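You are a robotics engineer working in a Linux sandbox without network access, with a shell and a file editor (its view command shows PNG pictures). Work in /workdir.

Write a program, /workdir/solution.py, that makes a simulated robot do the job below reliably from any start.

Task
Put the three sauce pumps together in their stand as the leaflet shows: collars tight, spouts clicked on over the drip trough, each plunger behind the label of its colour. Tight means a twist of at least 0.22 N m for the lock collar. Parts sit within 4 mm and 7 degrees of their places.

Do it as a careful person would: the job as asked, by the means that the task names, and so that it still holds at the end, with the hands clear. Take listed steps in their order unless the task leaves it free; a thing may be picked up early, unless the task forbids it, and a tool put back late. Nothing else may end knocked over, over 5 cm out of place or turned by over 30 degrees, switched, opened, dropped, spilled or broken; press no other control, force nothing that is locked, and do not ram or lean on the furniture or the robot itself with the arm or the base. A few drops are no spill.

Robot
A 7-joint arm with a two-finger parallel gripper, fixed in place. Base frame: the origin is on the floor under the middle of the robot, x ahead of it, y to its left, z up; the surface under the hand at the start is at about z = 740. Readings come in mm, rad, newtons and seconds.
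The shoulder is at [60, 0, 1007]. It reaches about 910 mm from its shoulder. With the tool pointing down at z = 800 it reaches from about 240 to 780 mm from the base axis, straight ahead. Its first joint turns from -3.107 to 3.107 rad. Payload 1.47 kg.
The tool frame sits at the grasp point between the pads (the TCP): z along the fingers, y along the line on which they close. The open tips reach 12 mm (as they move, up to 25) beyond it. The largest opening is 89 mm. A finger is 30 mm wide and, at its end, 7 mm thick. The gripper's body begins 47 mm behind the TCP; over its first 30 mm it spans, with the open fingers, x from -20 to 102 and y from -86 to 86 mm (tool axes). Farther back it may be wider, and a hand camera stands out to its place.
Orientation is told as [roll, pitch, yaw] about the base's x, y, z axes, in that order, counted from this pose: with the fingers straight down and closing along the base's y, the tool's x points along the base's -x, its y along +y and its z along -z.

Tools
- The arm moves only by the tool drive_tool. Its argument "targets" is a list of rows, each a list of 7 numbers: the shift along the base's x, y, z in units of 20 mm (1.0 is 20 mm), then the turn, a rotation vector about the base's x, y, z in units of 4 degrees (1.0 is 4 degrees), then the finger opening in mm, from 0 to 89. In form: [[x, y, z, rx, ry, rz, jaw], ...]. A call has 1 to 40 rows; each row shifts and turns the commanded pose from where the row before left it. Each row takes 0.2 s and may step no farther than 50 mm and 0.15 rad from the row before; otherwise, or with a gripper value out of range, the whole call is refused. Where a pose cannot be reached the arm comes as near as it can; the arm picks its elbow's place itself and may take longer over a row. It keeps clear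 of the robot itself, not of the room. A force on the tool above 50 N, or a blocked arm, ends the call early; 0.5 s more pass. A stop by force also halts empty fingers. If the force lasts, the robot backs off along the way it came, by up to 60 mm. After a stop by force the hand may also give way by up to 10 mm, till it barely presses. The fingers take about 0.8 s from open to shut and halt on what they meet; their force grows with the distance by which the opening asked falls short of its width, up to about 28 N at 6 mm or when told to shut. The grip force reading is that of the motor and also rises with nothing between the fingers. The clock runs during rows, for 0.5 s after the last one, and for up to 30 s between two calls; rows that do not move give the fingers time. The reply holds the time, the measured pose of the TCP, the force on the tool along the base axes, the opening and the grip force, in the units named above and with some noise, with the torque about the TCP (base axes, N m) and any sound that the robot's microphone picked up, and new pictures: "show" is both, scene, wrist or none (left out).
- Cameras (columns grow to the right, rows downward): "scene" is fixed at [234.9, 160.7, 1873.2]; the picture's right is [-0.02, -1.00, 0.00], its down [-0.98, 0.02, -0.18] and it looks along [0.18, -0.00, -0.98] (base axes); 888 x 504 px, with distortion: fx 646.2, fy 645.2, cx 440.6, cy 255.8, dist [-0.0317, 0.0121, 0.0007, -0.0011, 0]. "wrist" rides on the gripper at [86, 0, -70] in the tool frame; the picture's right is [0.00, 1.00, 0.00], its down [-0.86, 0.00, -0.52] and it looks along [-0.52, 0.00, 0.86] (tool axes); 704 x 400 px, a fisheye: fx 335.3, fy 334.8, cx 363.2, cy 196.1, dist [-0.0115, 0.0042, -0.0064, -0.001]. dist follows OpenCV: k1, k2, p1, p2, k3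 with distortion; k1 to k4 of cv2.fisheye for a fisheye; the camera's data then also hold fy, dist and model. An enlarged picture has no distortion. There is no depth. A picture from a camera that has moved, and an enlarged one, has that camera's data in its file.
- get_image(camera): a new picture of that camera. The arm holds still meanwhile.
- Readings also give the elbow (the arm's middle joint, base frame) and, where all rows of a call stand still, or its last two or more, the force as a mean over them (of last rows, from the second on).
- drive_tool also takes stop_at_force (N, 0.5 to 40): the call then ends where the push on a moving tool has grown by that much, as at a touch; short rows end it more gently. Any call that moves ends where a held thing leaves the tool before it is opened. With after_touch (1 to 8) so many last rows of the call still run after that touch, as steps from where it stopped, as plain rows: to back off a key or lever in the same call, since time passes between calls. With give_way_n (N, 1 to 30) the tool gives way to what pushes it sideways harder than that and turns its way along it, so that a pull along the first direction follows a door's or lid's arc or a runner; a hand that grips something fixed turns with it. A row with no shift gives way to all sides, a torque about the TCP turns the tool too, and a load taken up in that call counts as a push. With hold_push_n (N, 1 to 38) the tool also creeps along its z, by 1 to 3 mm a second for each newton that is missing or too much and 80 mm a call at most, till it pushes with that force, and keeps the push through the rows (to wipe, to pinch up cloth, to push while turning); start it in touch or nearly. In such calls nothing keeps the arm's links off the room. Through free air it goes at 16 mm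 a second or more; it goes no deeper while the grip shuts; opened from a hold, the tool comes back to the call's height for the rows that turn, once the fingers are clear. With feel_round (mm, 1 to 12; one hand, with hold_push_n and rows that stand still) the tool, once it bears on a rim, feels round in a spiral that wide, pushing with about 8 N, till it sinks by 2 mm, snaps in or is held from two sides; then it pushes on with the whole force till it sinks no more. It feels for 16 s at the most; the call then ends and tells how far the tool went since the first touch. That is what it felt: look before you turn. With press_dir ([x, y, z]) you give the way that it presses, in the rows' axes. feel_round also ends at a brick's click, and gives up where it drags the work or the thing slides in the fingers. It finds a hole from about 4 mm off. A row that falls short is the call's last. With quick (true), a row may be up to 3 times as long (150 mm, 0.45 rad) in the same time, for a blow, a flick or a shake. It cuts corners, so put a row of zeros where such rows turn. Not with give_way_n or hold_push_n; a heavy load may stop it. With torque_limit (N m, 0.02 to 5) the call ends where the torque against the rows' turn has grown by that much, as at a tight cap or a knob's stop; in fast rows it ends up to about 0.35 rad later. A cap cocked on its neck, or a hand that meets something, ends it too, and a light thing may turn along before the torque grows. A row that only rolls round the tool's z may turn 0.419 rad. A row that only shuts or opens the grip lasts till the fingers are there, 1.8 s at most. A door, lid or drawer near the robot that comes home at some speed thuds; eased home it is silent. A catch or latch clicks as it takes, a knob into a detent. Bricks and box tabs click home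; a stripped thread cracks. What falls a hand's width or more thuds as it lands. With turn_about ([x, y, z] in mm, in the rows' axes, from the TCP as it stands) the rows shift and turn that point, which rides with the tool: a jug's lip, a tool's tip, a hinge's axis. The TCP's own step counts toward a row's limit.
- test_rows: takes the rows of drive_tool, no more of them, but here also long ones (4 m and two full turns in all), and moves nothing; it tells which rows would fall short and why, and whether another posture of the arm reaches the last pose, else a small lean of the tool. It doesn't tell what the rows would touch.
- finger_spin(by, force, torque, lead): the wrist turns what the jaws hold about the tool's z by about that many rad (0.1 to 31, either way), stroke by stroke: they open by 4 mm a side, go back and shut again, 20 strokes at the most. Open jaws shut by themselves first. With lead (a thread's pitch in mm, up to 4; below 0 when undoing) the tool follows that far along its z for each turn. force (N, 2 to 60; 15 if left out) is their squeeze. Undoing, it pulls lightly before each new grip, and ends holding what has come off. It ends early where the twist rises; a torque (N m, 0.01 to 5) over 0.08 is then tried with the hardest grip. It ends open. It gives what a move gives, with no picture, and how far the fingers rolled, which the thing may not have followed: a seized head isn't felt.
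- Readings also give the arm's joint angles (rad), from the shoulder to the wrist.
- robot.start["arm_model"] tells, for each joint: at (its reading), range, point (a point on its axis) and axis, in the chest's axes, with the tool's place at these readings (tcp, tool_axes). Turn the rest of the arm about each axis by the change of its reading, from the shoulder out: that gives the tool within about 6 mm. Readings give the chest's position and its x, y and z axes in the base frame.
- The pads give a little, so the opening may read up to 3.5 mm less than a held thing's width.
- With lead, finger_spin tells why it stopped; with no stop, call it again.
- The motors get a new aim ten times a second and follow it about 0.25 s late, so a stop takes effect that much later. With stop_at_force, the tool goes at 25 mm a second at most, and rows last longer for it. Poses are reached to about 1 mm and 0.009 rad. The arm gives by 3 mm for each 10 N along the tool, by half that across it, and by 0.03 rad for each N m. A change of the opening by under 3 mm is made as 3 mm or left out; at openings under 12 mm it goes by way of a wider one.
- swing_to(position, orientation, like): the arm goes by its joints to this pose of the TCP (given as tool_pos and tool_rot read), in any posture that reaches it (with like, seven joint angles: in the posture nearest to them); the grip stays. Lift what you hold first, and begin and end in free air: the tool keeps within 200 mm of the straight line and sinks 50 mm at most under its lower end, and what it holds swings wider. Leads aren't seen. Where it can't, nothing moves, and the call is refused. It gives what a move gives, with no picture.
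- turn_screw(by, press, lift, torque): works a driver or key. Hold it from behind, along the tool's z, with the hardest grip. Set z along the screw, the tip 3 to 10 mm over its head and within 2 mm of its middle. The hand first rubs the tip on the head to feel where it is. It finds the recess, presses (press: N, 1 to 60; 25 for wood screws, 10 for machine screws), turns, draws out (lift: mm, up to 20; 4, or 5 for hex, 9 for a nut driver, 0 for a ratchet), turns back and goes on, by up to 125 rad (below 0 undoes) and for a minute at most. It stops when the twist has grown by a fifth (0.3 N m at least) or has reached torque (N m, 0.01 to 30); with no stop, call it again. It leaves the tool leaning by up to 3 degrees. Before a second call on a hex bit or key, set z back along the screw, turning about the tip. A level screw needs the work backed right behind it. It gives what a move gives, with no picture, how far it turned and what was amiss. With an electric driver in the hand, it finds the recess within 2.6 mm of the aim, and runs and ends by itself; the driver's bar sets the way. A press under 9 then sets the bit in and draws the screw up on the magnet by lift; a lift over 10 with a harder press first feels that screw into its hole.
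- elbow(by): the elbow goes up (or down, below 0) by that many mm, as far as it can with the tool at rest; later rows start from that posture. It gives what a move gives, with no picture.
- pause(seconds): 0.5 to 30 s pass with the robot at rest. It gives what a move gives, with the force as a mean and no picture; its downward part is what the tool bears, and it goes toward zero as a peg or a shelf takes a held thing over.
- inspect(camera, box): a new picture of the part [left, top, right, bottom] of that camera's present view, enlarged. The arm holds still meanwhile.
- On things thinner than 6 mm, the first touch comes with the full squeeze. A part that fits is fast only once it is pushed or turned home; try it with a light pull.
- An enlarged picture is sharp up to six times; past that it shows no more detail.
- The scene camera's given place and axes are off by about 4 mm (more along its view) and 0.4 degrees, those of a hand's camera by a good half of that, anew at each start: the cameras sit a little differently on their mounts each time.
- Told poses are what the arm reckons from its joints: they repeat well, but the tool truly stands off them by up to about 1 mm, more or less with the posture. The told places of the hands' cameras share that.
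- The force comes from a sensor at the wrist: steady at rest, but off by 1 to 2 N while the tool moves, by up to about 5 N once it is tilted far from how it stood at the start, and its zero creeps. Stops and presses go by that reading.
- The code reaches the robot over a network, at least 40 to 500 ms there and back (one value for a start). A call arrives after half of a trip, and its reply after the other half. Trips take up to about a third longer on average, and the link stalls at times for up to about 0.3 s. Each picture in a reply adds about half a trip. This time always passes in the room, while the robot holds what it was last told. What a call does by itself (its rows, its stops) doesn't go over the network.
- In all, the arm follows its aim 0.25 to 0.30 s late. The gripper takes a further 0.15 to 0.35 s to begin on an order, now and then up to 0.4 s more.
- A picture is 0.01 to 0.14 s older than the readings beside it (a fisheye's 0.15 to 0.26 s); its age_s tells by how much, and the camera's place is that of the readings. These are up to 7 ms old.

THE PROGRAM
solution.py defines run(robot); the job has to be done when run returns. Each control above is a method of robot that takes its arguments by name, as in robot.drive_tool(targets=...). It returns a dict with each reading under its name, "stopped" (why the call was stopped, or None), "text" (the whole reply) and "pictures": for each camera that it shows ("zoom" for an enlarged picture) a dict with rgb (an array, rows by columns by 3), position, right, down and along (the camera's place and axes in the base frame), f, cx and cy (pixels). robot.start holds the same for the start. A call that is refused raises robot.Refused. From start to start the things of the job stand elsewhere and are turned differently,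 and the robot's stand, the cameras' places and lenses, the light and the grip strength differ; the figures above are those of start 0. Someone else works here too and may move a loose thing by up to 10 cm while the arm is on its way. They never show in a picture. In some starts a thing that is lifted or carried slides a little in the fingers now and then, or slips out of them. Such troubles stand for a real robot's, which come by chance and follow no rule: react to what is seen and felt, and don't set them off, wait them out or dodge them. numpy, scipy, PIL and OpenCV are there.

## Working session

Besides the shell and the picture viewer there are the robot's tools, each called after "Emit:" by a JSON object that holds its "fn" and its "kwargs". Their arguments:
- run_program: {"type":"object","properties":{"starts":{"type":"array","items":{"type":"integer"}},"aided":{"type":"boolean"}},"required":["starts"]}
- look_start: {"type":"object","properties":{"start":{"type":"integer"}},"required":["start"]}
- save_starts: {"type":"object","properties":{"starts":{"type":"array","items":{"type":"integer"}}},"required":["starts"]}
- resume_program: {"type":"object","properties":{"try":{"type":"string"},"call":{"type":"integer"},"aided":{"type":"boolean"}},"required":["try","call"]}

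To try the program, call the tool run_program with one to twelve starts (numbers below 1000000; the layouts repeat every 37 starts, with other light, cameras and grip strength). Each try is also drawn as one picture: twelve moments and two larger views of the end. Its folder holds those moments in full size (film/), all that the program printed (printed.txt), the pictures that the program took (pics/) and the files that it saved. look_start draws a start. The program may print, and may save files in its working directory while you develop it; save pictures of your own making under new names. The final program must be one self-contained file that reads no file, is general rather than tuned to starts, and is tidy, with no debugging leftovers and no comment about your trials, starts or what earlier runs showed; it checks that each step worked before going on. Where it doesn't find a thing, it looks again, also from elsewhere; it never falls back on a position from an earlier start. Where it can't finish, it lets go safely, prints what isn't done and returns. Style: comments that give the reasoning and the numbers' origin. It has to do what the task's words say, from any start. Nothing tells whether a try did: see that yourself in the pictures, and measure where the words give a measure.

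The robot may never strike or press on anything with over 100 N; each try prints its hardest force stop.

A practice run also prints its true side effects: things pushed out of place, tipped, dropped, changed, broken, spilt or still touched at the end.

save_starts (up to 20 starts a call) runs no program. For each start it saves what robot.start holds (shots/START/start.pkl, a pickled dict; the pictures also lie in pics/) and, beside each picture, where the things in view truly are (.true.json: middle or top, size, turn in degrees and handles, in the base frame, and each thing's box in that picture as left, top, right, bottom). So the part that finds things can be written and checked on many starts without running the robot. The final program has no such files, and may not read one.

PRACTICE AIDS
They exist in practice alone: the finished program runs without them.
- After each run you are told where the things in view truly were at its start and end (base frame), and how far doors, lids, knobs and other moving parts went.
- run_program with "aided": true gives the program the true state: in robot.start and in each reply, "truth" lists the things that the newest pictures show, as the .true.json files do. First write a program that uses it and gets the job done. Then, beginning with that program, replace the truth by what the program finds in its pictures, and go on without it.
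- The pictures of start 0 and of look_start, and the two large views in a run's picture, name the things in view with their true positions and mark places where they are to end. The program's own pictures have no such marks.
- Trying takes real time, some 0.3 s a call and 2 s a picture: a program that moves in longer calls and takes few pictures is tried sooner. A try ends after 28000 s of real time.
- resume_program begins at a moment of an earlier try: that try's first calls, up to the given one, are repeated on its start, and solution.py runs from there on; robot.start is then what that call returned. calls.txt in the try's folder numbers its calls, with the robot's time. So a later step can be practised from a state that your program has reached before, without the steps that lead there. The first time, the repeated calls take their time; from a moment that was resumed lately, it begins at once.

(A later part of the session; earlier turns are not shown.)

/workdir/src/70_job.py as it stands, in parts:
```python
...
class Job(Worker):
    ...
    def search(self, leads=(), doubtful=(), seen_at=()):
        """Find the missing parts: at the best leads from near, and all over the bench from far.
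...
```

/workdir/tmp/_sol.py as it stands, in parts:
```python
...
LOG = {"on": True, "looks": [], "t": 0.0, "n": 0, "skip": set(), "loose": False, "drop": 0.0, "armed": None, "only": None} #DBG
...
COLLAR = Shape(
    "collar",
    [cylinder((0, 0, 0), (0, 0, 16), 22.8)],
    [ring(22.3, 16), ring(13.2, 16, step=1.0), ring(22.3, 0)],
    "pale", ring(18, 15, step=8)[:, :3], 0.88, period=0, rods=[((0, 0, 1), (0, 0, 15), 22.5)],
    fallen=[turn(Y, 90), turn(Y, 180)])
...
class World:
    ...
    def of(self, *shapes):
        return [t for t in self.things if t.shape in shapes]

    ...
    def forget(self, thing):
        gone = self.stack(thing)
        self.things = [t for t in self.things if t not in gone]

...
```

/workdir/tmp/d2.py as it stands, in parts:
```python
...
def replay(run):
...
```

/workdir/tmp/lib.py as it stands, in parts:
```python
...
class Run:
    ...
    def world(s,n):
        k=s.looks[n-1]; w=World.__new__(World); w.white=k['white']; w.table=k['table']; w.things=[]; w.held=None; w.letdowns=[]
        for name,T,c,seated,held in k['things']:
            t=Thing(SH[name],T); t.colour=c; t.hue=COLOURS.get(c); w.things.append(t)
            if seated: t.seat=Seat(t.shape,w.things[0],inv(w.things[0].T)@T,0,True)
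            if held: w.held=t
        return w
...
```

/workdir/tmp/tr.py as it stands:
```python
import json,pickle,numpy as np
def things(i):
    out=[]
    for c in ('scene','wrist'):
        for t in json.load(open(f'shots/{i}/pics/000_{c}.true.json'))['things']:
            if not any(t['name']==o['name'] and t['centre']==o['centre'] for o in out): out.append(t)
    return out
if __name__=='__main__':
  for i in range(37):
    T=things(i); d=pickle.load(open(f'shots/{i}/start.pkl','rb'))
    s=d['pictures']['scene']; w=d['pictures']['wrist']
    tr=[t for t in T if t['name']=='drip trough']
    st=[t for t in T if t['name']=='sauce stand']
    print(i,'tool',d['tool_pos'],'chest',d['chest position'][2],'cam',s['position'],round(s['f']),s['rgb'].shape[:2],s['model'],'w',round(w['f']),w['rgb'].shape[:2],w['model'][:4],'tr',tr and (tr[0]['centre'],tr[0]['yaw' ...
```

```bash
cd /workdir; cat src/40_world.py
```

```text
# ---------------------------------------------------------------------------------------------
# What is known to be where.
# ---------------------------------------------------------------------------------------------

MATS = (TRAY, PLAIN_MAT)
FIXTURES = (STAND, TRAY, LEAFLET, BASKET, PLAIN_MAT)
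# In the order of the search: large things first, as pieces of them could pass for small ones.
COUNTS = {STAND: 1, TRAY: 1, PLAIN_MAT: 1, LEAFLET: 1, BASKET: 1,
          JAR: 3, LID: 3, TROUGH: 1, PLUNGER: 3, BARREL: 3, COLLAR: 3, SPOUT: 3}
# A score is 1 at par. A thing in the wrong pose, or clutter, scores up to about a half.
SURE, PLAIN, DOUBTFUL = 0.85, 0.68, 0.45
TABLE_TOP = box((-2000, 2000), (-2000, 2000), (TABLE - 100, TABLE))
GROUND = TABLE + MAT / 2
# Where else a part can come down: on the stand and trough, the holders, the jars and lids, the necks.
LEDGES = [TABLE + z for z in (32, 56, 122, 146)]


class Thing:
    def __init__(self, shape, T):
        self.shape, self.T = shape, T
        self.hue = self.colour = None   # of a plunger
        self.examined = False           # searched for in all poses, from near
        self.moves = 0                  # how often it has been laid down for a new grip
        self.hemmed = False             # others have been moved to get at it
        self.seat = None                # where it has been put in
        self.turned = 0.0               # how far (rad) a collar has been screwed on
        self.fast = False               # screwed tight or clicked on

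    @property
    def name(self):
        return f"{self.colour} {self.shape.name}" if self.colour else self.shape.name

    @property
    def middle(self):
        return apply(self.T, self.shape.middle)

    @property
    def skin(self):
        return apply(self.T, self.shape.skin)

    @property
    def solids(self):
        return self.shape.at(self.T)


class Sighting(Thing):
    """A pose in which pictures may show a thing; `points` of its edges were in sight."""

    def __init__(self, shape, T, score=0.0, points=0):
        super().__init__(shape, T)
        self.score, self.points = score, points
        # Of two poses that suit equally well, the one that accounts for more edges is the true one.
        # Upside down, most parts show just their outline, which suits an upright one too.
        self.worth = (score - 0.3) * np.sqrt(points) * (1.0 if T[2, 2] > 0.9 else 0.85)

    @property
    def refuted(self):
        return self.points > 0 and self.score < DOUBTFUL


def likeliest(sightings):
    return max(sightings, key=lambda seen: seen.worth if seen.points else -np.inf)


class World:
    def __init__(self, views):
        """From pictures of the whole bench: the table is the largest patch of white and teal."""
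        self.things, self.held, self.white = [], None, table_white(views)
        self.letdowns = []              # things that did not stand up to a closer look or a grip
        ticks = np.arange(-1100, 1100, 10.0)
        grid, votes = spots(ticks, ticks, TABLE), np.zeros(len(ticks) ** 2)
        for view in views:
            seen = view.shows(grid)
            rgb = view.sample(view.rgb, view.project(grid[seen])) / self.white
            votes[seen] += np.where(has_tone(rgb, "teal") | (rgb.min(1) > 0.7), 1, -0.9)
        patches = (votes > 0).reshape(len(ticks), -1).astype(np.uint8)
        labels = cv2.connectedComponents(cv2.morphologyEx(patches, cv2.MORPH_OPEN, None))[1].ravel()
        self.table = ConvexHull(grid[labels == np.bincount(labels)[1:].argmax() + 1, :2]).equations

    # ----- the list of things -----

    def of(self, *shapes):
        return [t for t in self.things if t.shape in shapes]

    def loose(self):
        return [t for t in self.things if t.shape not in FIXTURES and not t.seat and t is not self.held]

    def missing(self):
        return [s for s in COUNTS if s not in FIXTURES and len(self.of(s)) < COUNTS[s]]

    def stack(self, base):
        """The thing and all that has been put on it, each after what it sits on."""
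        return [base] + [t for top in self.things if top.seat and top.seat.base is base
                         for t in self.stack(top)]

    def solids(self, but=()):
        return [s for t in self.things if t not in but and t is not self.held for s in t.solids]

    def move(self, thing, T):
        """Note a thing's new pose; what sits on it goes along."""
        change = T @ inv(thing.T)
        for t in self.stack(thing):
            t.T = change @ t.T

    def forget(self, thing):
        gone = self.stack(thing)
        self.things = [t for t in self.things if t not in gone]

    def add(self, thing, views):
        self.things.append(thing)
        self.read_colour(thing, views)
        log("found", thing.name, thing.middle, angle(thing.T[:3, 2], Z), getattr(thing, "score", 0)) #DBG

    # ----- what is possible -----

    def inside(self, points):
        """How far the points are inside the table's outline."""
        return -(points[..., :2] @ self.table[:, :2].T + self.table[:, 2]).max(-1)

    def rested(self, shape, T):
        """The pose raised or lowered till the shape just stands on the table or on a mat."""
        skin = apply(T, shape.skin)
        ground = np.full(len(skin), TABLE)
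        for mat in (t.solids[0] for t in self.of(*MATS)):
            ground[(np.abs(mat.local(skin)) < mat.half - 3)[:, :2].all(1)] = TABLE + MAT
        return shifted(T, (ground - skin[:, 2]).max() * Z)

    def borne(self, shape, T, within, but=()):
        """Whether the shape in this pose comes so near to a known thing, or to the table or a mat
        that is yet to be found."""
        ground = TABLE_TOP.at(pose(Z * MAT * (len(self.of(*MATS)) < 2)))
        return distance(self.solids(but) + [ground], apply(T, shape.skin)).min() < within

    def overlaps(self, shape, T, depth=4.0):
        """Whether the shape would reach into a known thing by more than a fit's error."""
        skin, middle = apply(T, np.vstack([shape.skin, shape.paint])), apply(T, shape.middle)
        for t in self.things:
            if t is self.held or (t.shape in MATS) != (shape in MATS):
                continue
            gap = norm(t.middle - middle)
            if gap < (200 if shape in MATS else 15) and (t.shape is shape or shape in MATS):
                return True
            if gap < t.shape.radius + shape.radius and distance(t.solids, skin).min() < -depth:
                return True
        return shape not in FIXTURES and self.rested(shape, T)[2, 3] > T[2, 3] + depth

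    def on_table(self, shape, T):
        """Only the basket may stand half off the table's outline, which it hides."""
        margin = -60 if shape is BASKET else 50 if shape in FIXTURES else -8
        return self.inside(apply(T, shape.middle)) > margin

    def tipped(self, shape, T):
        """Poses in which the shape has the same top, but stands half on a mat and half off it."""
        skin, middle = apply(T, shape.skin), apply(T, shape.middle)
        top = np.array([*middle[:2], skin[:, 2].max()])
        for mat in (t.solids[0] for t in self.of(*MATS)):
            beyond = np.abs(mat.local(middle)) - mat.half
            k = beyond[:2].argmax()
            out = mat.T[:3, k] * np.sign(mat.local(middle)[k])
            half = np.ptp(skin @ out) / 2
            if -5 < beyond[k] < half + 15:
                R = turn(np.cross(Z, out) * MAT / np.clip(beyond[k] + half - 8, 45, 2 * half + 20))
                yield self.rested(shape, pose(top - R @ top, R) @ T)

    # ----- what pictures show of a thing in a given pose -----

    def between(self, views, place, radius, but=()):
        """The solids that may hide something within this radius of the place from these views."""
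        rays = np.vstack([np.linspace(place, view.eye, 25) for view in views])
        return [s for s in self.solids(but) if s.distance(rays).min() < radius + 12]

    def colours(self, points, views, others=()):
        """The colours, relative to the table's, at those of the points that the views show."""
        return np.vstack([view.sample(view.rgb, view.project(points))[view.shows(points, (), others)]
                          for view in views]) / self.white

    def read_colour(self, thing, views):
        colours = self.colours(apply(thing.T, thing.shape.paint), views, self.solids([thing]))
        if thing.shape is PLUNGER and len(colours) > 3:
            thing.hue = hue(colours)
            # There is one of each colour, so their order decides where the light is misleading.
            ranked = sorted((t for t in self.of(PLUNGER) if t.hue is not None), key=lambda t: t.hue)
            names = min(itertools.combinations(COLOURS, len(ranked)),
                        key=lambda names: sum(abs(COLOURS[n] - t.hue) for n, t in zip(names, ranked)))
            for t, name in zip(ranked, names):
                t.colour = name

    def judge(self, shape, T, views, shift=5.0, rise=0.7, tilt=2.0, reach=4.0, but=()):
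        """Fit the shape near pose T, and score it by its edges and its colour."""
        others = self.between(views, apply(T, shape.middle), shape.radius, but)
        if shape in MATS:
            others = [s for s in others if s.T[2, 3] > TABLE + MAT]
        views = [view for view in views if view.sees(shape, T, others)]
        if not views:
            return Sighting(shape, T)

        def fitted(T):
            slack = [shift, shift, rise, tilt, tilt, 5.0]
            T, support = fit(shape, T, views, slack, reach, others, sway=0.2 * (len(views) > 1))
            suits = has_tone(self.colours(apply(T, shape.paint), views, others), shape.tone)
            # Glare and print take the colour from some points, and from half of the labels'.
            tone = (suits.sum() + 0.8) / (len(suits) + 1) / (0.45 if shape is STAND else 0.85)
            if shape is PLUNGER:
                # A knob is an island of its colour, which a fold of a coloured cloth is not.
                knob, circle = apply(T, shape.paint).mean(0), ring(30, 0, step=12)[:, :3]
                around = [self.colours(knob + circle @ view.camera[:3, :3].T, [view]) for view in views]
                tone *= 1 - has_tone(np.vstack([np.ones(3), *around]), shape.tone).mean() ** 2
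            return Sighting(shape, T, support.mean() * min(tone, 1.0) / shape.par, len(support))

        best = first = fitted(T)
        # The trough's sides and slats suit just as well when it is a few slats further along.
        for k in (-1, 1, -2, 2, -3, 3, -4, 4) if shape is TROUGH and first.score > 0.4 else ():
            seen = fitted(first.T @ pose(k * SLAT * Y))
            best = seen if seen.worth > 1.04 * best.worth else best
        return best

    def sight(self, shape, T, views, shift, but=()):
        """Fit a loose part near pose T. Most likely it stands squarely on the table or on a mat;
        any other pose has to be borne by something and suit the pictures better."""
        ups = np.vstack([shape.likes[:, :3, :3] @ rest[2, :3] for rest in shape.rests])
        up = ups[(ups @ T[2, :3]).argmax()]
        if not shape.period:                                # a round part may have rolled
            up = turn(Z, heading(T[2, :3]) - heading(up)) @ up
        R = swing(T[:3, :3] @ up, Z) @ T[:3, :3]
        starts = [self.rested(shape, pose(apply(T, shape.middle) - R @ shape.middle, R))]
        if abs(up[2]) < 0.5 and not shape.period:           # few edges place a lying rod lengthwise
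            starts += [starts[0] @ pose(d * Z) for d in (-5, 5)]
        best = likeliest([self.judge(shape, start, views, shift, 0.7, 0.4, but=but) for start in starts])
        for start in (best.T, T, *self.tipped(shape, starts[0])) if best.score > 0.25 or but else ():
            seen = self.judge(shape, start, views, shift, 4.0, 5.0, but=but)
            lowest = self.rested(shape, seen.T)
            if lowest[2, 3] > seen.T[2, 3] + 2 and seen.score > best.score + 0.06:
                seen = self.judge(shape, lowest, views, shift, 0.5, 3.0, but=but)
            margin = 0.06 + np.clip((seen.T - lowest)[2, 3] / 50, 0, 0.12)
            if seen.score > best.score + margin and self.borne(shape, seen.T, 4, but):
                best = seen
        return best

    def refine(self, thing, views):
        """Fit a loose thing anew, and give the sighting."""
        seen = self.sight(thing.shape, thing.T, views, 3.0, [thing])
        if seen.score > DOUBTFUL:
            thing.T = max(seen.T, shifted(self.rested(thing.shape, seen.T), -1.0 * Z), key=lambda T: T[2, 3])
            self.read_colour(thing, views)
        return seen

    def vetted(self, seen, views):
        """The sighting, less what the known things round it account for: edges that it shares with
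        them hardly speak for it, and those of theirs that show through it speak against it. It
        also counts for less each time that this pose has let us down."""
        others = self.between(views, seen.middle, seen.shape.radius)
        near = [t for t in self.things
                if t is not self.held and distance(t.solids, seen.skin[::3]).min() < 60]
        supports, weights, against = [np.ones(1)], [np.ones(1)], 0.0
        for view in views:
            own = Traces(view, view.camera, seen.shape, seen.T, 1.5, others)
            if own.count:
                supports.append(own.support(0.6))
                weights.append(np.ones(own.count))
            for t in near if own.count else ():
                known = Traces(view, view.camera, t.shape, t.T, 2.0, self.solids([t]))
                if known.count:
                    same = own.coincide(known)
                    weights[-1][(same & (known.support(1.0) > 0.3)).any(1)] = 0.25
                    behind = hidden(seen.solids, apply(t.T, known.points), view.eye, -2)
                    against += known.support(0.6)[behind & ~same.any(0)].sum()
        supports, weights = np.concatenate(supports), np.concatenate(weights)
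        share = (weights @ supports - against) / weights.sum() / supports.mean()
        times = sum((norm(t.middle - seen.middle) < 50) + (np.abs(t.skin - seen.skin).max() < 15)
                    for t in self.letdowns if t.shape is seen.shape)
        doubt = 0.05 * times + 0.5 * max(0, 1 - seen.points / 80)        # a few points suit by chance
        return Sighting(seen.shape, seen.T, seen.score * min(share, 1) - doubt, seen.points)

    # ----- searching -----

    def leads(self, shape, charts, poses, level, most, but=()):
        """Where the charts suggest the shape, in one of the poses on this level: (pose, eye) of
        the best few, without doubles and without what cannot be."""
        known = [s for s in self.solids([*but, *self.of(*MATS)]) if s.top > level + 15]
        poses = [shifted(T, level * Z) for T in poses]
        found = [(score, T, chart.eye) for chart in charts
                 for score, T in chart.search(shape, poses, known, 2 + most // (2 * len(poses)))]
        leads, marks = [], []
        for _, T, eye in sorted(found, key=lambda lead: -lead[0]):
            mark = apply(T, shape.middle + 30 * np.array([Z, -Z, X * (shape.period == 360)]))
            if not self.on_table(shape, T) or not self.borne(shape, T, 16):
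                continue
            if all(np.abs(mark - m).max() > 5 for m in marks) and (but or not self.overlaps(shape, T, 9)):
                leads.append((T, eye))
                marks.append(mark)
            if len(leads) == most:
                break
        return leads

    def follow_up(self, shape, leads, views):
        """Sightings of a part that may lean and lie at any height. One picture hardly tells how far
        off a lead is, so the best are also tried nearer to and farther from its camera."""
        def free(T):
            return self.judge(shape, T, views, 6.0, 8.0, 10.0, 5.0)

        sightings = sorted(((free(T), T, eye) for T, eye in leads), key=lambda item: -item[0].worth)
        found = []
        for seen, T, eye in sightings[:6]:
            tries = [free(shifted(T, d * unit(eye - seen.middle))) for d in (-10, 10)]
            seen = likeliest([seen, free(seen.T), *tries])
            found.append(seen)
            # A search finds the plain outline of a part upside down more readily than its top.
            if seen.score > DOUBTFUL and seen.T[2, 2] < -0.7:
                found.append(free(seen.T @ pose(shape.middle, turn(X, 180)) @ pose(-shape.middle)))
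            if seen.score > DOUBTFUL and self.rested(shape, seen.T)[2, 3] > seen.T[2, 3] - 10:
                found.append(self.sight(shape, seen.T, views, 4.0))
        return found

    def admit(self, sightings, views, least):
        """Add the best sightings that score this much, as far as such things are missing, and give
        back the others that are possible."""
        rated = {seen: seen if seen.shape in FIXTURES else self.vetted(seen, views)
                 for seen in sightings if seen.score > 0.3 and self.on_table(seen.shape, seen.T)
                 and not self.overlaps(seen.shape, seen.T) and self.borne(seen.shape, seen.T, 6)}
        rivals, others = [], []
        for seen in sorted(rated, key=lambda seen: -rated[seen].worth):
            if LOG.get("all"): log("   lead", seen.shape.name, seen.middle, angle(seen.T[:3, 2], Z), heading(seen.T[:3, 0]), seen.score, rated[seen].score, rated[seen].worth) #DBG
            if all(norm(t.middle - seen.middle) > 0.6 * seen.shape.radius for t in rivals):
                rivals.append(seen)
        # The larger a thing, the more of it has to be seen.
        for seen in sorted(rivals, key=lambda s: s.shape.radius / 40 / s.points ** 0.5 - rated[s].score):
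            if len(self.of(seen.shape)) < COUNTS[seen.shape] and not self.overlaps(seen.shape, seen.T):
                if rated[seen].score > least:
                    self.add(seen, views)
                elif rated[seen].score > 0.3:
                    seen.worth = rated[seen].worth
                    others.append(seen)
        return others

    def survey(self, charts, shapes=tuple(COUNTS)):
        """Search pictures from far for all that is missing, and give back the doubtful sightings.
        Upright things come first: they are the most, and once known they explain many edges."""
        views, known, doubtful = [chart.view for chart in charts], list(self.things), []
        for upright, shape in itertools.product((True, False), shapes):
            missing, fixed = COUNTS[shape] - len(self.of(shape)), shape in FIXTURES
            if missing:
                leads = self.leads(shape, charts, shape.rests[:1 if upright else None],
                                   TABLE if fixed else GROUND, 3 * missing + (3 if upright else 8))
                sightings = [self.judge(shape, T, views, 5.0, 0.7, 0.3) if fixed
                             else self.sight(shape, T, views, 5.0) for T, _ in leads]
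                # Nothing else looks like a mat, however much of it is covered. A fallen part shows
                # few edges and much else looks like it, so it has to be seen from near.
                lenient = shape in MATS or (fixed and not upright)
                fallen = [seen for seen in sightings if seen.T[2, 2] < 0.9]
                others = self.admit([seen for seen in sightings if seen not in fallen], views,
                                    DOUBTFUL if lenient else PLAIN)
                doubtful += [] if fixed or upright else others + self.admit(fallen, views, np.inf)
        for thing in self.loose():          # a mat that is found late changes what stands on it
            if thing not in known:
                self.refine(thing, views)
        return doubtful

    def scour(self, shape, charts, hints):
        """Search pictures from near for a missing part, in ever less likely poses till it is surely
        found, and give back the doubtful sightings. Hints are poses that are worth a try."""
        views = [chart.view for chart in charts]
        sightings = self.follow_up(shape, [(T, views[0].eye) for T in hints], views)
        stages = [(shape.rests, GROUND), (shape.leanings, GROUND)]
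        stages += [(shape.rests, level) for level in LEDGES]
        stages += [(shape.leanings, level) for level in LEDGES[::2]]
        for poses, level in stages:
            tops = [s.top for s in self.solids() if charts[0].covers(s.T[:3, 3])]
            if level == GROUND or any(abs(top - level) < 15 for top in tops):
                leads = self.leads(shape, charts, poses, level, min(8 + 2 * len(poses), 36))
                sightings += self.follow_up(shape, leads, views)
                for seen in sightings:
                    seen.examined = True
                self.admit(sightings, views, SURE)
            if shape not in self.missing():
                return []
        return self.admit(sightings, views, PLAIN)

    def follow_stand(self, charts):
        """Find the stand anew if it is no longer where it was; what is in it has gone along. False
        if the pictures speak against its place and show no other."""
        stand, views = self.of(STAND)[0], [chart.view for chart in charts]
        before = stand.T
        sightings = [self.judge(STAND, before, views, 5.0, 0.5, 0.2, but=[stand])]
        if not sightings[0].refuted:
            return True
        for T, _ in self.leads(STAND, charts, STAND.rests, TABLE, 8, self.stack(stand)):
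            self.move(stand, T)
            sightings.append(self.judge(STAND, T, views, 5.0, 0.5, 0.2, but=[stand]))
        best = likeliest(sightings)
        self.move(stand, best.T if best.score > PLAIN else before)
        log("stand followed", stand.T[:3, 3], [round(s.score, 2) for s in sightings]) #DBG
        return best.score > PLAIN
```

```bash
cd /workdir; cat src/55_plan.py
```

```text
# ---------------------------------------------------------------------------------------------
# Planning: how to hold a part, and which way to go.
# ---------------------------------------------------------------------------------------------

PAD = 15.0          # half of a finger's width
BACK = 50.0         # the fingers come and go along their own direction over this distance
HIGH = 80.0         # the first look at a part is from this much higher still
GAPS = (7.0, 3.5)   # between an open finger and the part, with room and without


class Grip:
    """The tool's pose in a part's frame, the part's width there, and how poor a hold it is."""

    def __init__(self, G, width, cost=0.0):
        self.G, self.width, self.cost = G, width, cost

    def jaw(self, gap):
        return min(self.width + 2 * gap, OPEN)


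def clearances(solids, balls):
    """For each solid, the room that it leaves to each set of balls (x, y, z, radius)."""
    centres = balls[..., :3].reshape(-1, 3)
    low, high = centres.min(0), centres.max(0)
    room = [np.full(balls.shape[:-2], 1e3)]
    for s in solids:
        size = np.abs(s.T[:3, :3]) @ s.half + 75
        if (s.T[:3, 3] + size > low).all() and (s.T[:3, 3] - size < high).all():
            room.append((s.distance(balls[..., :3]) - balls[..., 3]).min(-1))
    return np.array(room)


def carried(poses, balls):
    """The balls, given in the tool frame, at each of these tool poses."""
    centres = balls[:, :3] @ poses[..., :3, :3].swapaxes(-1, -2) + poses[..., None, :3, 3]
    return np.concatenate([centres, np.broadcast_to(balls[:, 3:], centres.shape[:-1] + (1,))], -1)


def grips(shape, width, zone, floor, places, tilts, frame=np.eye(4), cost=0.0):
    """Grips that close along the y of `frame`. The pads can bear on the zone (x from, to; z from,
    to), and their lowest corner is at z = floor; their ends are tried at each x of `places` and
    each tilt about y. The part's symmetry gives the rest."""
    zone = spots(np.arange(zone[0], zone[1] + 0.1, 2), 0, np.arange(zone[2], zone[3] + 0.1))
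    own, middle = shape.solids, apply(inv(frame), shape.middle)
    symmetric = shape.period < 360 and abs(frame[2, 2]) > 0.99 and not frame[:2, 3].any()
    for x, tilt in itertools.product(places, sorted({*tilts, *np.negative(tilts)})):
        R = turn(Y, tilt)
        end = np.array([x, 0, floor + PAD * abs(R[2, 0])])
        across, _, behind = ((zone - end) @ R).T
        depth = np.minimum(np.minimum(PAD - np.abs(across), behind), 38 - behind)
        touched = zone[depth > 1]
        # Without 6 mm of contact the part would swing round between the pads.
        if depth.max() < 3.5 or norm(np.ptp(touched, axis=0)) < 4:
            continue
        poor = cost + 5 / min(depth.max(), 10) + abs(touched[:, 0].mean() - middle[0]) / 40
        for flip in (0,) if symmetric else (0, 180):
            G = frame @ pose(end + tip(width) * R[:, 2], R @ turn(Z, flip) @ DOWN)
            way = np.array([G @ pose(-d * Z) for d in (0, 12, 24, 36)])
            shut = clearances(own, carried(G, hand_balls(width + 0.2)))
            if min(shut.min(), clearances(own, carried(way, hand_balls(width + 7))).min()) > 0:
                yield Grip(G, width, poor)


def about(x, degrees):
    return pose((x, 0, 0), turn(Z, degrees))


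def over(z):
    """Frame for grips from below, on a part of this height that lies upside down."""
    return pose(z * Z, turn(Y, 180))


def across(x, z, degrees):
    """Frame for grips that close along the part's own z, about (x, z), from that side of it."""
    return pose((x, 0, z), turn(Z, degrees) @ turn(X, 90))


TILTS = (0, 15, 30, 45)
# The floors keep the fingers off what the part stands on, before and after it is put in. The
# costlier grips are for parts that stand far off, are hemmed in or have fallen over.
GRIPS = {
    TROUGH: [*grips(TROUGH, 40, (-120, 120, 1, 19), 5, range(-60, 61, 30), TILTS[:3], about(0, 90)),
             *grips(TROUGH, 40, (-120, 120, 1, 19), 11, range(-60, 61, 60), TILTS, about(0, 90), 2.0)],
    JAR: [*grips(JAR, 56, (-53, 53, 0, 110), 84, range(-40, 41, 20), TILTS),
          *grips(JAR, 56, (-53, 53, 0, 110), 92, range(-40, 41, 20), (15, 30, 45, 60), cost=0.5),
          *grips(JAR, 2.5, (-20, 20, 0, 110), 88, (-4, 0, 4), TILTS, about(58.75, 90), 4.0)],
    LID: [*grips(LID, 60, (-54, 54, 8, 16), 4.5, range(-30, 31, 15), TILTS),
          *grips(LID, 60, (-54, 54, 8, 16), 9, range(-40, 41, 20), (0,), cost=1.5),
          *grips(LID, 60, (-54, 54, 8, 16), 1.5, (-45, -20, 20, 45), (30, 45, 60), cost=2.5),
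          *(g for a in range(0, 180, 30)
            for g in grips(LID, 32, (0, 0, 16, 27), 18, (-9, 0, 9), TILTS[:3], about(NECK, a), 5.0))],
    BARREL: [*grips(BARREL, 24, (0, 0, 117, 129), 118, np.linspace(-10, 10, 7), (*TILTS, 60, 75))],
    COLLAR: [*grips(COLLAR, 45.6, (0, 0, 0, 16), 4, range(-10, 11, 5), (*TILTS, 60))],
    SPOUT: [*grips(SPOUT, 20, (-10, 10, 0, 28), 7, (-8, 0, 8), TILTS),
            *grips(SPOUT, 20, (-10, 10, 0, 28), 7, (-6, -2, 2, 6), (30, 45, 60), about(0, 90), 1.5)],
    PLUNGER: [*grips(PLUNGER, 34, (0, 0, 80, 89), 75, (-8, 0, 8), TILTS),
              *grips(PLUNGER, 34, (0, 0, 80, 89), 66, range(-8, 9, 4), (45, 60, 75), cost=1.0)],
}
# These will not do for putting a part in, only for laying it down where it can be gripped anew.
ROUGH_GRIPS = {
    TROUGH: [*grips(TROUGH, 40, (-120, 120, 1, 19), 5, (-90, 0, 90), TILTS, over(20) @ about(0, 90)),
             *grips(TROUGH, 20, (-120, 120, -19, 19), 4, (-60, 0, 60), TILTS[:3], across(0, 10, 90))],
    JAR: [*grips(JAR, 56, (-53, 53, 0, 110), 84, range(-40, 41, 20), (*TILTS, 60), over(110)),
          *grips(JAR, 56, (-50, 50, -53, 53), 28, (-30, 0, 30), TILTS, pose(55 * Z, turn(Y, 90)))],
    LID: [*grips(LID, 60, (-54, 54, 0, 8), -5, range(-48, 49, 24), (*TILTS, 60, 72), over(16)),
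          *(g for a in (-90, 90) for g in grips(LID, 60, (-4, 4, -54, 54), 30, (-8, 0, 8), TILTS,
                                                pose(12 * Z, turn(Y, a)))),
          *(g for a in (0, 180)
            for g in grips(LID, 16, (-12, 12, -25, 25), 8, (0,), TILTS[:2], across(-17, 8, a)))],
    BARREL: [g for floor in (30, 62, 80)
             for g in grips(BARREL, 24, (0, 0, 22, 112), floor, (-7, -2, 2, 7), range(30, 151, 15))],
    COLLAR: [*grips(COLLAR, 45.6, (0, 0, 0, 16), 3, range(-10, 11, 5), (*TILTS, 60), over(16)),
             *grips(COLLAR, 45.6, (0, 0, 0, 16), -7, (-8, 8), (75, 90, 105)),
             *grips(COLLAR, 16, (-10, 10, 14, 20), 6, (0,), (0,), across(0, 8, 0))],
    SPOUT: [*grips(SPOUT, 10, (-60, -14, 54, 54), 47, (-45, -25), TILTS),
            *grips(SPOUT, 20, (-10, 10, 0, 28), 0, (-6, -2, 2, 6), range(75, 136, 15), about(0, 90)),
            *(g for a in (0, 180)
              for g in grips(SPOUT, 10, (-12, 12, 0, 0), -5, (0,), TILTS[:3], across(-37, 54, a)))],
    PLUNGER: [*grips(PLUNGER, 18.5, (0, 0, 50, 78), 47, (-8, -5, 5, 8), (90, 105, 120)),
              *grips(PLUNGER, 13, (0, 0, 2, 48), 14, (-8, -4, 4, 8), range(60, 166, 15)),
              *grips(PLUNGER, 13.5, (-6, 6, 11, 16), 10.2, (0,), (0,), across(0, 85.75, 0))],
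}
# Let go at these tilts, which are short of the balance on its edge, a part falls onto its foot.
TOPPLES = {LID: [turn(Y, a) for a in (-70, -45, 45, 70)] + [turn(X, a) for a in (-50, 50)],
           COLLAR: [turn(Y, 45)], TROUGH: [turn(Y, 45)]}


class Stances:
    """The tool poses in which each grip can take a part from one of these poses, or leave it there.
    The fingers need this much room."""

    def __init__(self, chain, grips, poses, solids, room):
        self.grips, self.solids, self.room, self.found = grips, solids + [TABLE_TOP], room, {}
        self.tools = poses @ np.array([g.G for g in grips])[:, None]
        self.costs = np.full(self.tools.shape[:2], np.inf)
        self.forearms = np.full((*self.tools.shape[:2], 4, 4), 58.0)       # as balls
        down = self.tools[..., 2, 2] < -0.25
        if down.any():
            tools = self.tools[down]
            highs = tools @ pose(-BACK * Z) + pose(HIGH * Z) - pose()
            q, fine, points = chain.solve(np.vstack([tools, highs]))
            q, fine = q[:len(tools)], fine[:len(tools)] & fine[len(tools):]
            elbow, wrist = points[:len(tools), 3:4], points[:len(tools), 5:6]
            self.forearms[down, :, :3] = wrist + unit(elbow - wrist) * [[0], [60], [120], [180]]
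            lean, view = (np.degrees(np.arccos(np.clip(-tools[:, 2, :3] @ v, -1, 1)))
                          for v in (Z, CAMERA[:3, 2]))
            # Best is a hand that points down, with its camera looking down and its joints mid-range.
            cost = (lean / 30) ** 2 + 0.5 * (view / 45) ** 2 + (q[:, 6] / 2.2) ** 2
            cost += np.maximum(0, np.abs(q[:, 3] - 1.8) - 0.7) * 3 + np.maximum(0, 0.5 - q[:, 5]) * 4
            self.costs[down] = np.where(fine, cost, np.inf)

    def surcharge(self, T, cost, degrees):
        """Add this to the cost of the stances near tool pose T."""
        cos = (np.einsum("...ij,ij", self.tools[..., :3, :3], T[:3, :3]) - 1) / 2
        near = norm(self.tools[..., :3, 3] - T[:3, 3], axis=-1) < 25
        self.costs += cost * (near & (cos > np.cos(rad(degrees))))

    def best(self, k):
        """For grip k: (cost, tool pose, opening) of its best stance that leaves the hand room."""
        if k not in self.found:
            grip, usable = self.grips[k], np.isfinite(self.costs[k])
            tools, self.found[k] = self.tools[k, usable], (np.inf, None, None)
            ups = np.array([pose(d * Z) - pose() for d in (0, 12, 25, 50, 80)])
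            backs = tools[:, None] @ np.array([pose(-d * Z) for d in (0, 20, BACK)])
            for gap in GAPS if usable.any() else ():
                ways = (np.hstack([backs, backs[:, -1:] + ups[3:]]), tools[:, None] + ups)
                balls = np.hstack([carried(way, hand_balls(jaw))
                                   for way, jaw in zip(ways, (grip.jaw(gap), grip.width))])
                # The fingers' place and size are well known; the rest of the hand needs more room.
                balls[..., FINGER_BALLS:, 3] += 3.5
                balls = np.hstack([balls.reshape(len(tools), -1, 4), self.forearms[k, usable]])
                room = clearances(self.solids, balls)
                costs = self.costs[k, usable] + (np.maximum(0, 8 - room) ** 2).sum(0) / 25
                costs = np.where(room.min(0) > self.room, costs + (GAPS[0] - gap) / 3, np.inf)
                if costs.min() < self.found[k][0]:
                    self.found[k] = costs.min(), tools[costs.argmin()], grip.jaw(gap)
        return self.found[k]


class Plan:
    """How to bring a part to a seat: the cheapest grip that suits both the stances for taking it
    and those for leaving it. The cost is infinite if there is none under the limit."""

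    def __init__(self, thing, seat, takes, leaves, limit=np.inf):
        self.thing, self.seat, self.cost = thing, seat, np.inf
        least = takes.costs.min(1) + leaves.costs.min(1) + [g.cost for g in takes.grips]
        for k in np.argsort(least):
            if least[k] >= min(self.cost, limit):
                break
            taking, take, jaw = takes.best(k)
            cost = taking + takes.grips[k].cost + (leaves.best(k)[0] if take is not None else 0)
            if cost < min(self.cost, limit):
                self.cost, self.grip, self.take, self.jaw = cost, takes.grips[k], take, jaw
                self.leave = leaves.best(k)[1]


class Seat:
    """A place for a part on another thing, and how far the part goes in or over there. It is one of
    the leaflet's if `final`, and else one to rest the part on for a while."""

    def __init__(self, shape, base, offset, depth=0.0, final=False, colour=None):
        self.shape, self.base, self.offset, self.depth = shape, base, offset, depth
        self.final, self.colour = final, colour

    @property
    def T(self):
        return self.base.T @ self.offset


class Planner:
    """Chooses which part to take up next, how, and where to put it."""

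    def __init__(self, chain, world):
        self.chain, self.world = chain, world
        self.failures = []              # tool poses that did not work

    def stances(self, thing, T, grips, keep=None, room=1.2, but=()):
        """Those near the tool pose `keep` are a little cheaper, so that a plan is kept to."""
        stances = Stances(self.chain, grips, T @ thing.shape.likes,
                          self.world.solids([thing, *but]), room)
        for failure in self.failures:
            stances.surcharge(failure, 5.0, 20)
        if keep is not None:
            stances.surcharge(keep, -0.6, 10)
        return stances

    def covering(self, seat):
        """The loose things that lie in a part's way into the seat."""
        way = np.vstack([apply(seat.T, seat.shape.skin) + z * Z for z in (0, 12, 25, 50, 80)])
        return [t for t in self.world.loose() if distance(t.solids, way).min() < 2]

    def strays(self):
        """The loose things that have come down in or on the stand, or that room has been made for."""
        stand = box((-113, 113), (-140, 140), (0, 300)).at(self.world.of(STAND)[0].T)
        return [t for t in self.world.loose() if t.hemmed or stand.distance(t.skin).min() < -3]

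    def free_spot(self, shape, lay, others, away):
        """The freest place on the mats, within easy reach, for a part that lies like this."""
        grid, skin, best = spots(*[range(-105, 106, 21)] * 2, MAT), apply(lay, shape.skin), (-np.inf,)
        footprint = cv2.minAreaRect(skin[:, :2].astype(np.float32))
        footprint = Solid(pose((*footprint[0], 0), turn(Z, footprint[2])), (*np.divide(footprint[1], 2), 1e3))
        for mat in self.world.of(*MATS):
            half, places = mat.solids[0].half[:2], apply(mat.T, grid)
            near = apply(inv(mat.T), others)
            near = np.vstack([near[(np.abs(near[:, :2]) < half + 70).all(1)], 1e3 * X])
            room = footprint.distance(near - grid[:, None]).min(1)
            ease = np.minimum(room, 70) - np.abs(norm((places - self.chain.shoulder)[:, :2], axis=1) - 480) / 4
            ease -= sum(40 * (norm((places - T[:3, 3])[:, :2], axis=1) < 70) for T in self.failures)
            fits = (room > 12) & (np.abs(grid[:, None] + skin)[..., :2] < half - 4).all((1, 2))
            for point in away:
                fits &= norm((places - point)[:, :2], axis=1) > 100 + shape.radius / 2
            k = np.where(fits, ease, -np.inf).argmax()
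            if fits[k] and ease[k] > best[0]:
                best = ease[k], Seat(shape, mat, shifted(lay, grid[k]))
        return best[1:]

    def resting_places(self, thing, away=()):
        """Empty holders, and a spot on the mats for each way up and round, clear of the points `away`."""
        shape, world, seats = thing.shape, self.world, []
        solids = [s for s in world.solids([thing]) if s.top > TABLE + MAT + 3]
        for tray, (x, y, radius, top) in itertools.product(world.of(TRAY), HOLDERS):
            above = apply(tray.T, spots(x, y, [top + 20, top + 50]))
            if shape is (BARREL if radius > 12 else PLUNGER) and distance(solids, above).min() > 12:
                if all(norm((above[0] - point)[:2]) > 50 for point in (*away, thing.middle)):
                    seats.append(Seat(shape, tray, pose((x, y, MAT)), top - MAT))
        others = np.unique(np.round(np.vstack([s.skin() for s in solids]) / 6) * [6, 6, 0], axis=0)
        # A barrel or a plunger would hardly stay on its tip.
        lays = shape.rests[shape in (BARREL, PLUNGER):] + [*map(shape.laid, TOPPLES.get(shape, ()))]
        for lay, yaw in itertools.product(lays, range(0, 360, 45)):
            if lay[2, 2] < 0.999 or yaw < max(shape.period, 1):
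                seats += self.free_spot(shape, pose(R=turn(Z, yaw)) @ lay, others, away)
        return seats

    def holding(self, thing, but=()):
        """The cost of just taking hold of the part, if those things were out of the way."""
        takes = self.stances(thing, thing.T, GRIPS[thing.shape] + ROUGH_GRIPS[thing.shape], but=but)
        return Plan(thing, None, takes, takes).cost

    def direct(self, things, seats):
        """The cheapest plan that puts one of the parts straight into one of the seats, if any."""
        best, limit, grips = None, np.inf, GRIPS[things[0].shape]
        takes = {thing: self.stances(thing, thing.T, grips) for thing in things}
        middle = np.mean([t.middle for t in things], axis=0)
        for seat in seats:
            covering = self.covering(seat)
            leaves = self.stances((covering + things)[0], seat.T, grips)
            # Filling the farthest seat first spares carrying parts over those that are in.
            gain = norm(seat.T[:3, 3] - middle) / 100
            for thing in things:
                if thing.colour == seat.colour and covering in ([], [thing]):
                    plan = Plan(thing, seat, takes[thing], leaves, limit + gain)
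                    if plan.cost < np.inf:
                        best, limit = plan, plan.cost - gain
        return best

    def staged(self, thing, seats=(), away=()):
        """The best plan that lays the part down where it can be gripped for one of the seats or,
        failing that, lays it down as upright as can be. None if it cannot be moved to any gain."""
        if thing.moves > 3 or self.holding(thing) == np.inf:
            return None
        shape, best, limit = thing.shape, None, np.inf
        grips = GRIPS[shape] + ROUGH_GRIPS[shape]
        takes = self.stances(thing, thing.T, grips)
        leaves = [self.stances(thing, s.T, GRIPS[shape]) for s in seats if s.colour == thing.colour]
        for place in self.resting_places(thing, away):
            plan = Plan(thing, place, takes, self.stances(thing, place.T, grips), limit)
            if plan.cost < np.inf:
                # What is still to be done from there is worked out if it can be, and else guessed.
                topples = any(np.allclose(place.offset[2, :3], R[2]) for R in TOPPLES.get(shape, ()))
                onward = 40 if topples else 80 - 30 * place.T[2, 2] - 20 * (place.T[2, 2] > 0.99)
                if leaves:
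                    onward = np.inf if thing.T[2, 2] > 0.9 else 40 if topples else 80 - 30 * place.T[2, 2]
                if leaves and not topples:
                    between = self.stances(thing, place.T, GRIPS[shape])
                    onward = min(onward, *(Plan(thing, None, between, last, limit - plan.cost).cost
                                           for last in leaves))
                if plan.cost + onward < limit:
                    best, limit = plan, plan.cost + onward
        return best

    def make_room(self, thing):
        """A plan that moves away what keeps the hand from the part, if any. That can be a part
        that has been put in, as long as it is free to come out again."""
        stack = self.world.stack
        near = [t for t in self.world.things
                if t is not thing and t.shape not in FIXTURES and distance(t.solids, thing.skin).min() < 90
                and not any(top.fast or top.turned for top in stack(t))]

        def without(things):
            return self.holding(thing, [top for t in things for top in stack(t)])

        enough = min(without(near) + 5, without([]) - 1)
        if without(near) >= enough:
            return None
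        for t in sorted(near, key=lambda t: (not t.seat, -norm(t.middle - thing.middle))):
            rest = [other for other in near if other is not t]
            near = rest if without(rest) < enough else near
        tops = [stack(t)[-1] for t in near]
        plan = next(filter(None, (self.staged(t, away=[thing.middle, t.middle]) for t in tops)), None)
        thing.hemmed = plan is not None
        return plan

    def choose(self, things, seats):
        """The plan for the next part or, first, for what has to be done so that there is one."""
        def clearing(thing):
            return self.staged(thing, away=[thing.middle]) or self.make_room(thing)

        strays = self.strays()
        plan = next(filter(None, (clearing(t) for t in strays if t not in things)), None)
        things = [t for t in things if t in strays and t.moves < 2] or things
        plan = plan or self.direct(things, seats)
        # A cost of 25 is that of a hand that lies almost level, or of a stance that keeps failing.
        if plan is None or (plan.seat.final and plan.cost > 25):
            things = [plan.thing] if plan else things
            ways = itertools.chain((self.staged(t, seats) for t in things), map(self.make_room, things))
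            plan = next(filter(None, ways), plan)
        if plan is None:
            self.world.letdowns += [Thing(t.shape, t.T) for t in things]
            raise Trouble(f"there is no way to take hold of the {things[0].name}", things[0].middle)
        log("plan", plan.thing.name, plan.thing.middle, "final" if plan.seat.final else "REST", plan.seat.T[:3, 3], angle(plan.seat.T[:3, 2], Z), "cost", plan.cost, "w", plan.grip.width, plan.jaw, "lean", round(angle(plan.take[:3, 2], -Z)), round(angle(plan.leave[:3, 2], -Z)), "twist", round(self.chain.split(plan.take)[2]), round(self.chain.split(plan.leave)[2])) #DBG
        return plan

    def revise(self, plan):
        """The plan, after a better look at its part."""
        thing, seat = plan.thing, plan.seat
        grips = GRIPS[thing.shape] + ([] if seat.final else ROUGH_GRIPS[thing.shape])
        plan = Plan(thing, seat, self.stances(thing, thing.T, grips, plan.take),
                    self.stances(thing, seat.T, grips))
        if plan.cost == np.inf or (seat.final and thing.colour != seat.colour):
            raise Trouble(f"the {thing.name} needs another plan")
        return plan


def route(arm, goal, balls, solids, room, floor):
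    """Tool poses from over the present one to over the goal, in an arc about the robot. It is high
    enough to leave the balls (the hand and its load) this much room and to keep them above `floor`.
    """
    chain, ends = arm.chain, np.array([arm.T, goal])
    radius, bearing, twist = chain.split(ends)
    twist[0] += 360 * round((-np.degrees(arm.joints[6]) - twist[0]) / 360)
    # A tilt that stays the same for the tool, not for the arm, keeps a load upright as it turns.
    leans = [rotvec(swing(-Z, turn(Z, -b - w) @ T[:3, 2])) for T, b, w in zip(ends, bearing, twist)]
    tilts = [turn(Z, w) @ lean for w, lean in zip(twist, leans)]
    best = None
    for detour, manner in [*itertools.product((False, True), ("tool", "arm")), (True, "straight")]:
        # On the detour the hand turns only at 450 mm from the shoulder, where it turns most freely;
        # as a last resort it is set straight for that.
        stops = np.array([radius[0], 450, 450, radius[1]]) if detour else np.linspace(*radius, 4)
        length = np.hypot(rad(np.ptp(bearing)) * stops.max(), 3 * np.abs(np.diff(stops)).max())
        lean = norm(leans, axis=1).max() if manner == "straight" else norm(leans[1] - leans[0])
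        spin = np.ptp(twist) + np.ptp(bearing) + np.degrees(lean)
        s = np.linspace(0, 1, 2 * int(max(length / 32, spin / 7 * (1 + 2 * detour), 1)) + 3)
        poses = []
        for here, done in zip(s, np.clip(3 * s - 1, 0, 1) if detour else s):
            mix = np.array([1 - done, done])
            tilt = {"tool": turn(Z, mix @ twist) @ (mix @ leans), "arm": mix @ tilts,
                    "straight": np.clip([1 - 3 * here, 3 * here - 2], 0, 1) @ tilts}[manner]
            z, b = np.array([1 - here, here]) @ np.column_stack([ends[:, 2, 3], bearing])
            poses.append(chain.join(np.interp(3 * here, range(4), stops), b, z, mix @ twist, tilt))
        poses = np.array(poses)
        for _ in range(60):
            placed = carried(poses, balls)
            low = clearances(solids, placed).min(0) < room
            low |= (placed[..., 2] - placed[..., 3]).min(1) < floor
            if not low.any():
                break
            # The rows cut corners, so the neighbours go up too; and the way has no dips.
            z = poses[:, 2, 3]
            for i in np.flatnonzero(low):
                near = np.abs(np.arange(len(s)) - i)
                z = np.maximum(z, poses[i, 2, 3] + 8 - 25 * np.maximum(near - 2, 0))
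            poses[:, 2, 3] = np.minimum(np.maximum.accumulate(z), np.maximum.accumulate(z[::-1])[::-1])
        q, fine, _ = chain.solve(poses)
        faults = (~fine).sum() + (np.abs(np.diff(q, axis=0)).max(1) > 0.3).sum()
        if best is None or faults < best[0]:
            best = faults, poses[::2]
        if not faults:
            break
    if best[0]: log("  route faults", best[0], len(best[1])) #DBG
    return best[1]
```

```bash
cd /workdir/tmp; cat fake.py | head -80; cat d2.py; ls ../runs | tail -30
```

```text
"""dry run: kinematics only, perfect vision on a stored world"""
from lib import *
import time,copy
from tr import things
NAMES={'sauce jar':JAR,'pump lid':LID,'pump barrel':BARREL,'drip trough':TROUGH,'lock collar':COLLAR,'pump spout':SPOUT}
class Fake:
    class Refused(Exception): pass
    def __init__(s,st):
        s.start=pickle.load(open(f'/workdir/shots/{st%37}/start.pkl','rb')); s.start.pop('truth',None)
        s.chain=Chain(s.start); s.T=pose(s.start['tool_pos'],DOWN); s.w=89.; s.t=0; s.job=None; s.block=None; s.floor=None; s.bad=0; s.minroom=1e3
    def reply(s,stopped=None,**k):
        q,fine,pts=s.chain.solve([s.T])
        return {'t':s.t,'tool_pos':s.T[:3,3].tolist(),'tool_rot':Rotation.from_matrix(s.T[:3,:3]@DOWN).as_euler('xyz').tolist(),'grip_width':s.w,'force':[0,0,0],'joint angles':q[0].tolist(),'elbow':pts[0,3].tolist(),'stopped':stopped,'text':k.pop('text',''),**k}
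    def drive_tool(s,targets,**k):
        assert 1<=len(targets)<=40; P=[]; stopped=None; text=''
        for r in targets:
            r=np.array(r); assert norm(r[:3]*20)<=50 and norm(rad(r[3:6]*4))<=.15 and 0<=r[6]<=89,r
            s.T=pose(s.T[:3,3]+r[:3]*20,turn(rad(r[3:6]*4))@s.T[:3,:3]); s.t+=max(.2,norm(r[:3]*20)/25 if 'stop_at_force' in k else 0); P.append(s.T)
            s.w=max(r[6],s.block or 0)
            if s.floor is not None and s.T[2,3]<s.floor and 'stop_at_force' in k: s.T[2,3]=s.floor; stopped='touch'; text='heard: snap'; break
        q,fine,_=s.chain.solve(P)
        if not fine.all(): s.bad+=1; log('   UNREACH',s.T[:3,3],q[~fine][0])
        s.t+=1; return s.reply(stopped,text=text)
    def elbow(s,by): return s.reply()
    def finger_spin(s,**k): s.t+=60; return s.reply('the twist at the wrist rose to the torque asked for',**{'fingers rolled':12.6})
def world_things(st):
    f=[p for p in glob.glob('/workdir/tmp/world_0*.pkl') if int(p.split('start')[1][:-4])==st][0]
    return pickle.load(open(f,'rb'))
def make(st,items=None):
    R=Fake(st); j=Job(R); R.job=j; W=j.world
    for n,T,c in items or world_things(st):
        t=Thing(SH[n],T); t.colour=c; W.things.append(t)
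    j.labels=['red','yellow','brown']; j.planner=Planner(j.arm.chain,W)
    class V:
        hand=[]
    j.look=lambda *a:V()
    W.judge=lambda shape,T,*a,**k:Sighting(shape,T,1.0,100)
    W.refine=lambda thing,views:Sighting(thing.shape,thing.T,1.0,100)
    j.see_load=lambda v:True
    def examine(place): j.look_at(place); return []
    j.examine=examine
    reach=j.reach
    def reach2(stance,jaw,thing): reach(stance,jaw,thing); R.block=j._w
    j.reach=reach2
    rev=j.planner.revise
    def rev2(plan): p=rev(plan); j._w=p.grip.width; return p
    j.planner.revise=rev2
    lower=j.lower
    def lower2(stance,seat,feel): R.floor=stance[2,3]; return lower(stance,seat,feel)
    j.lower=lower2
    let=j.let_go
    def let2(jaw): R.floor=R.block=None; let(jaw)
    j.let_go=let2
    def search(*a,**k): pass
    j.search=search
    return j
if __name__=='__main__':
    S.LOG['on']=2
    for st in sys.argv[1:]:
        print('=====',st); t=time.time(); j=make(int(st))
        try: j.work(); print('DONE')
        except Stuck as e: print('STUCK',e)
        print('cpu %.0f robot %.0f unreach %d'%(time.time()-t,j.robot.t,j.robot.bad))
from lib import *
import time
from tr import things
NAMES={'sauce stand':STAND,'sauce jar':JAR,'pump lid':LID,'pump barrel':BARREL,'drip trough':TROUGH,'lock collar':COLLAR,'pump spout':SPOUT}
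def check(W,start):
    out=[]; errs=[]
    for t in things(start%37):
        sh=NAMES.get(t['name'],PLUNGER if 'plunger' in t['name'] else None)
        if sh is None: continue
        c=[x for x in W.of(sh) if sh is not PLUNGER or x.name==t['name']]
        if not c: out.append(t['name']+' MISSING'); continue
        x=min(c,key=lambda x:norm(x.middle-t['centre'])); d=x.middle-t['centre']; errs.append(d)
        dy=wrap(heading(x.T[:3,0])-t['yaw']-90) if sh.period==360 else 0
        if norm(d[:2])>5 or abs(d[2])>5 or abs(dy)>3: out.append(f"{x.name} {d.round()} {dy:.0f}")
    return out
def job_for(st):
    d=pickle.load(open(f'/workdir/shots/{st%37}/start.pkl','rb'))
    class R:
        start=d
        class Refused(Exception): pass
    return Job(R)
def replay(run):
    st=int(run.split('start')[1]); j=job_for(st)
    fs=sorted(glob.glob(f'/workdir/runs/{run}/pics/*zoom.png'),key=lambda f:int(os.path.basename(f).split('_')[0]))
    V=[]
    for f in fs[:11]:
        v=View(load(f),np.eye(4)); v.tool=v.told@inv(CAMERA); v.jaw=89; v.hand=[s.at(v.tool) for s in hand_solids(89)]; V.append(v)
    far=list(itertools.takewhile(lambda v:v.tool[2,3]>1180,V)); near=V[len(far):len(far)+3]
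    j.look_over=lambda first:far; j.go=lambda *a,**k:None; j.look=lambda *a:near.pop(0)
    j.search=lambda leads:setattr(j,'leads',leads)
    j.get_ready(); return j,far
if __name__=='__main__':
  S.LOG["on"]=2 if len(sys.argv)==2 else False
  S.LOG["all"]=len(sys.argv)==2
  for run in sys.argv[1:]:
    t=time.time(); j,V=replay(run); W=j.world
    sc={}
    for x in W.things: sc[x.shape.name]=min(sc.get(x.shape.name,9),round(float(x.score),2))
    L=[l for l in sorted(j.leads,key=lambda l:-l.worth) if l.shape in W.missing()]
    ranks=[]
    for k,l in enumerate(L):
        if l.shape in W.missing() and not W.overlaps(l.shape,l.T): W.add(l,V); ranks.append((l.name,k))
    print(run,"%.0fs"%(time.time()-t),len(V),ranks,{k.name:len(W.of(k)) for k in COUNTS if len(W.of(k))!=COUNTS[k]},check(W,int(run.split('start')[1])),[(x.name[:4],x.middle[:2].round().astype(int).tolist()) for x in W.of(LEAFLET,BASKET,PLAIN_MAT)],list(sc.values()),flush=True)
    pickle.dump([(t.shape.name,t.T,t.colour) for t in W.things],open(f'tmp/world_{run}.pkl','wb'))
013_start37
013_start40
013_start41
013_start56
013_start59
013_start83
014_start101
014_start107
014_start76
014_start79
014_start80
014_start85
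014_start86
014_start90
014_start93
014_start96
015_start80
016_start111
016_start115
016_start122
016_start123
016_start127
016_start130
016_start133
016_start136
016_start138
016_start142
016_start144
016_start145
017_start127
```

```bash
cd /workdir/tmp; cat > s1.py <<'E'
from d2 import *
S.LOG["on"]=2
j,V=replay('014_start93')
del j.search
j.examine=lambda place:(print('examine',place.round()),[])[1]
j.world.forget(j.world.of(COLLAR)[0])
j.charts=lambda v:[]
j.world.survey=lambda c:[]
j.search(j.leads)
E
timeout 500 python3 s1.py 2>&1 | tail -22
```

```text
[0 p0] found yellow plunger [560.2, 213.8, 794.9] 0.2 1.21
[0 p0] found brown plunger [604.1, 170.1, 794.6] 0.37 0.98
[0 p0] found barrel [598.3, 252.2, 812.5] 0.14 0.96
[0 p0] found collar [475.4, 41.6, 755.5] 0.13 1.05
[0 p0] found collar [431.4, 85.8, 755.6] 0.14 1.04
[0 p0] found collar [387.8, 129.2, 755.6] 0.3 1.01
[0 p0] found spout [541.4, 107.3, 774.8] 5.62 0.81
[0 p0] found spout [453.6, 195.2, 777.5] 0.09 0.81
[0 p0] found spout [498.5, 150.3, 777.4] 0.1 0.77
[0 p0] found mat [101.5, 557.3, 744.6] 0.04 1.31
[0 p0] lead barrel [677.1, 308.9, 753.2] 15.73
examine [677. 309. 753.]
[0 p0] lead barrel [802.4, 306.7, 753.7] 12.03
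examine [802. 307. 754.]
[0 p0] lead barrel [185.4, 588.7, 761.4] 5.55
examine [185. 589. 761.]
[0 p0] lead stand [539.2, 138.5, 771.1] 3.5
examine [539. 138. 771.]
[0 p0] lead stand [341.0, 355.8, 759.5] 2.0
examine [341. 356. 759.]
[0 p0] lead stand [101.5, 557.3, 744.6] 2.0
examine [102. 557. 745.]
```

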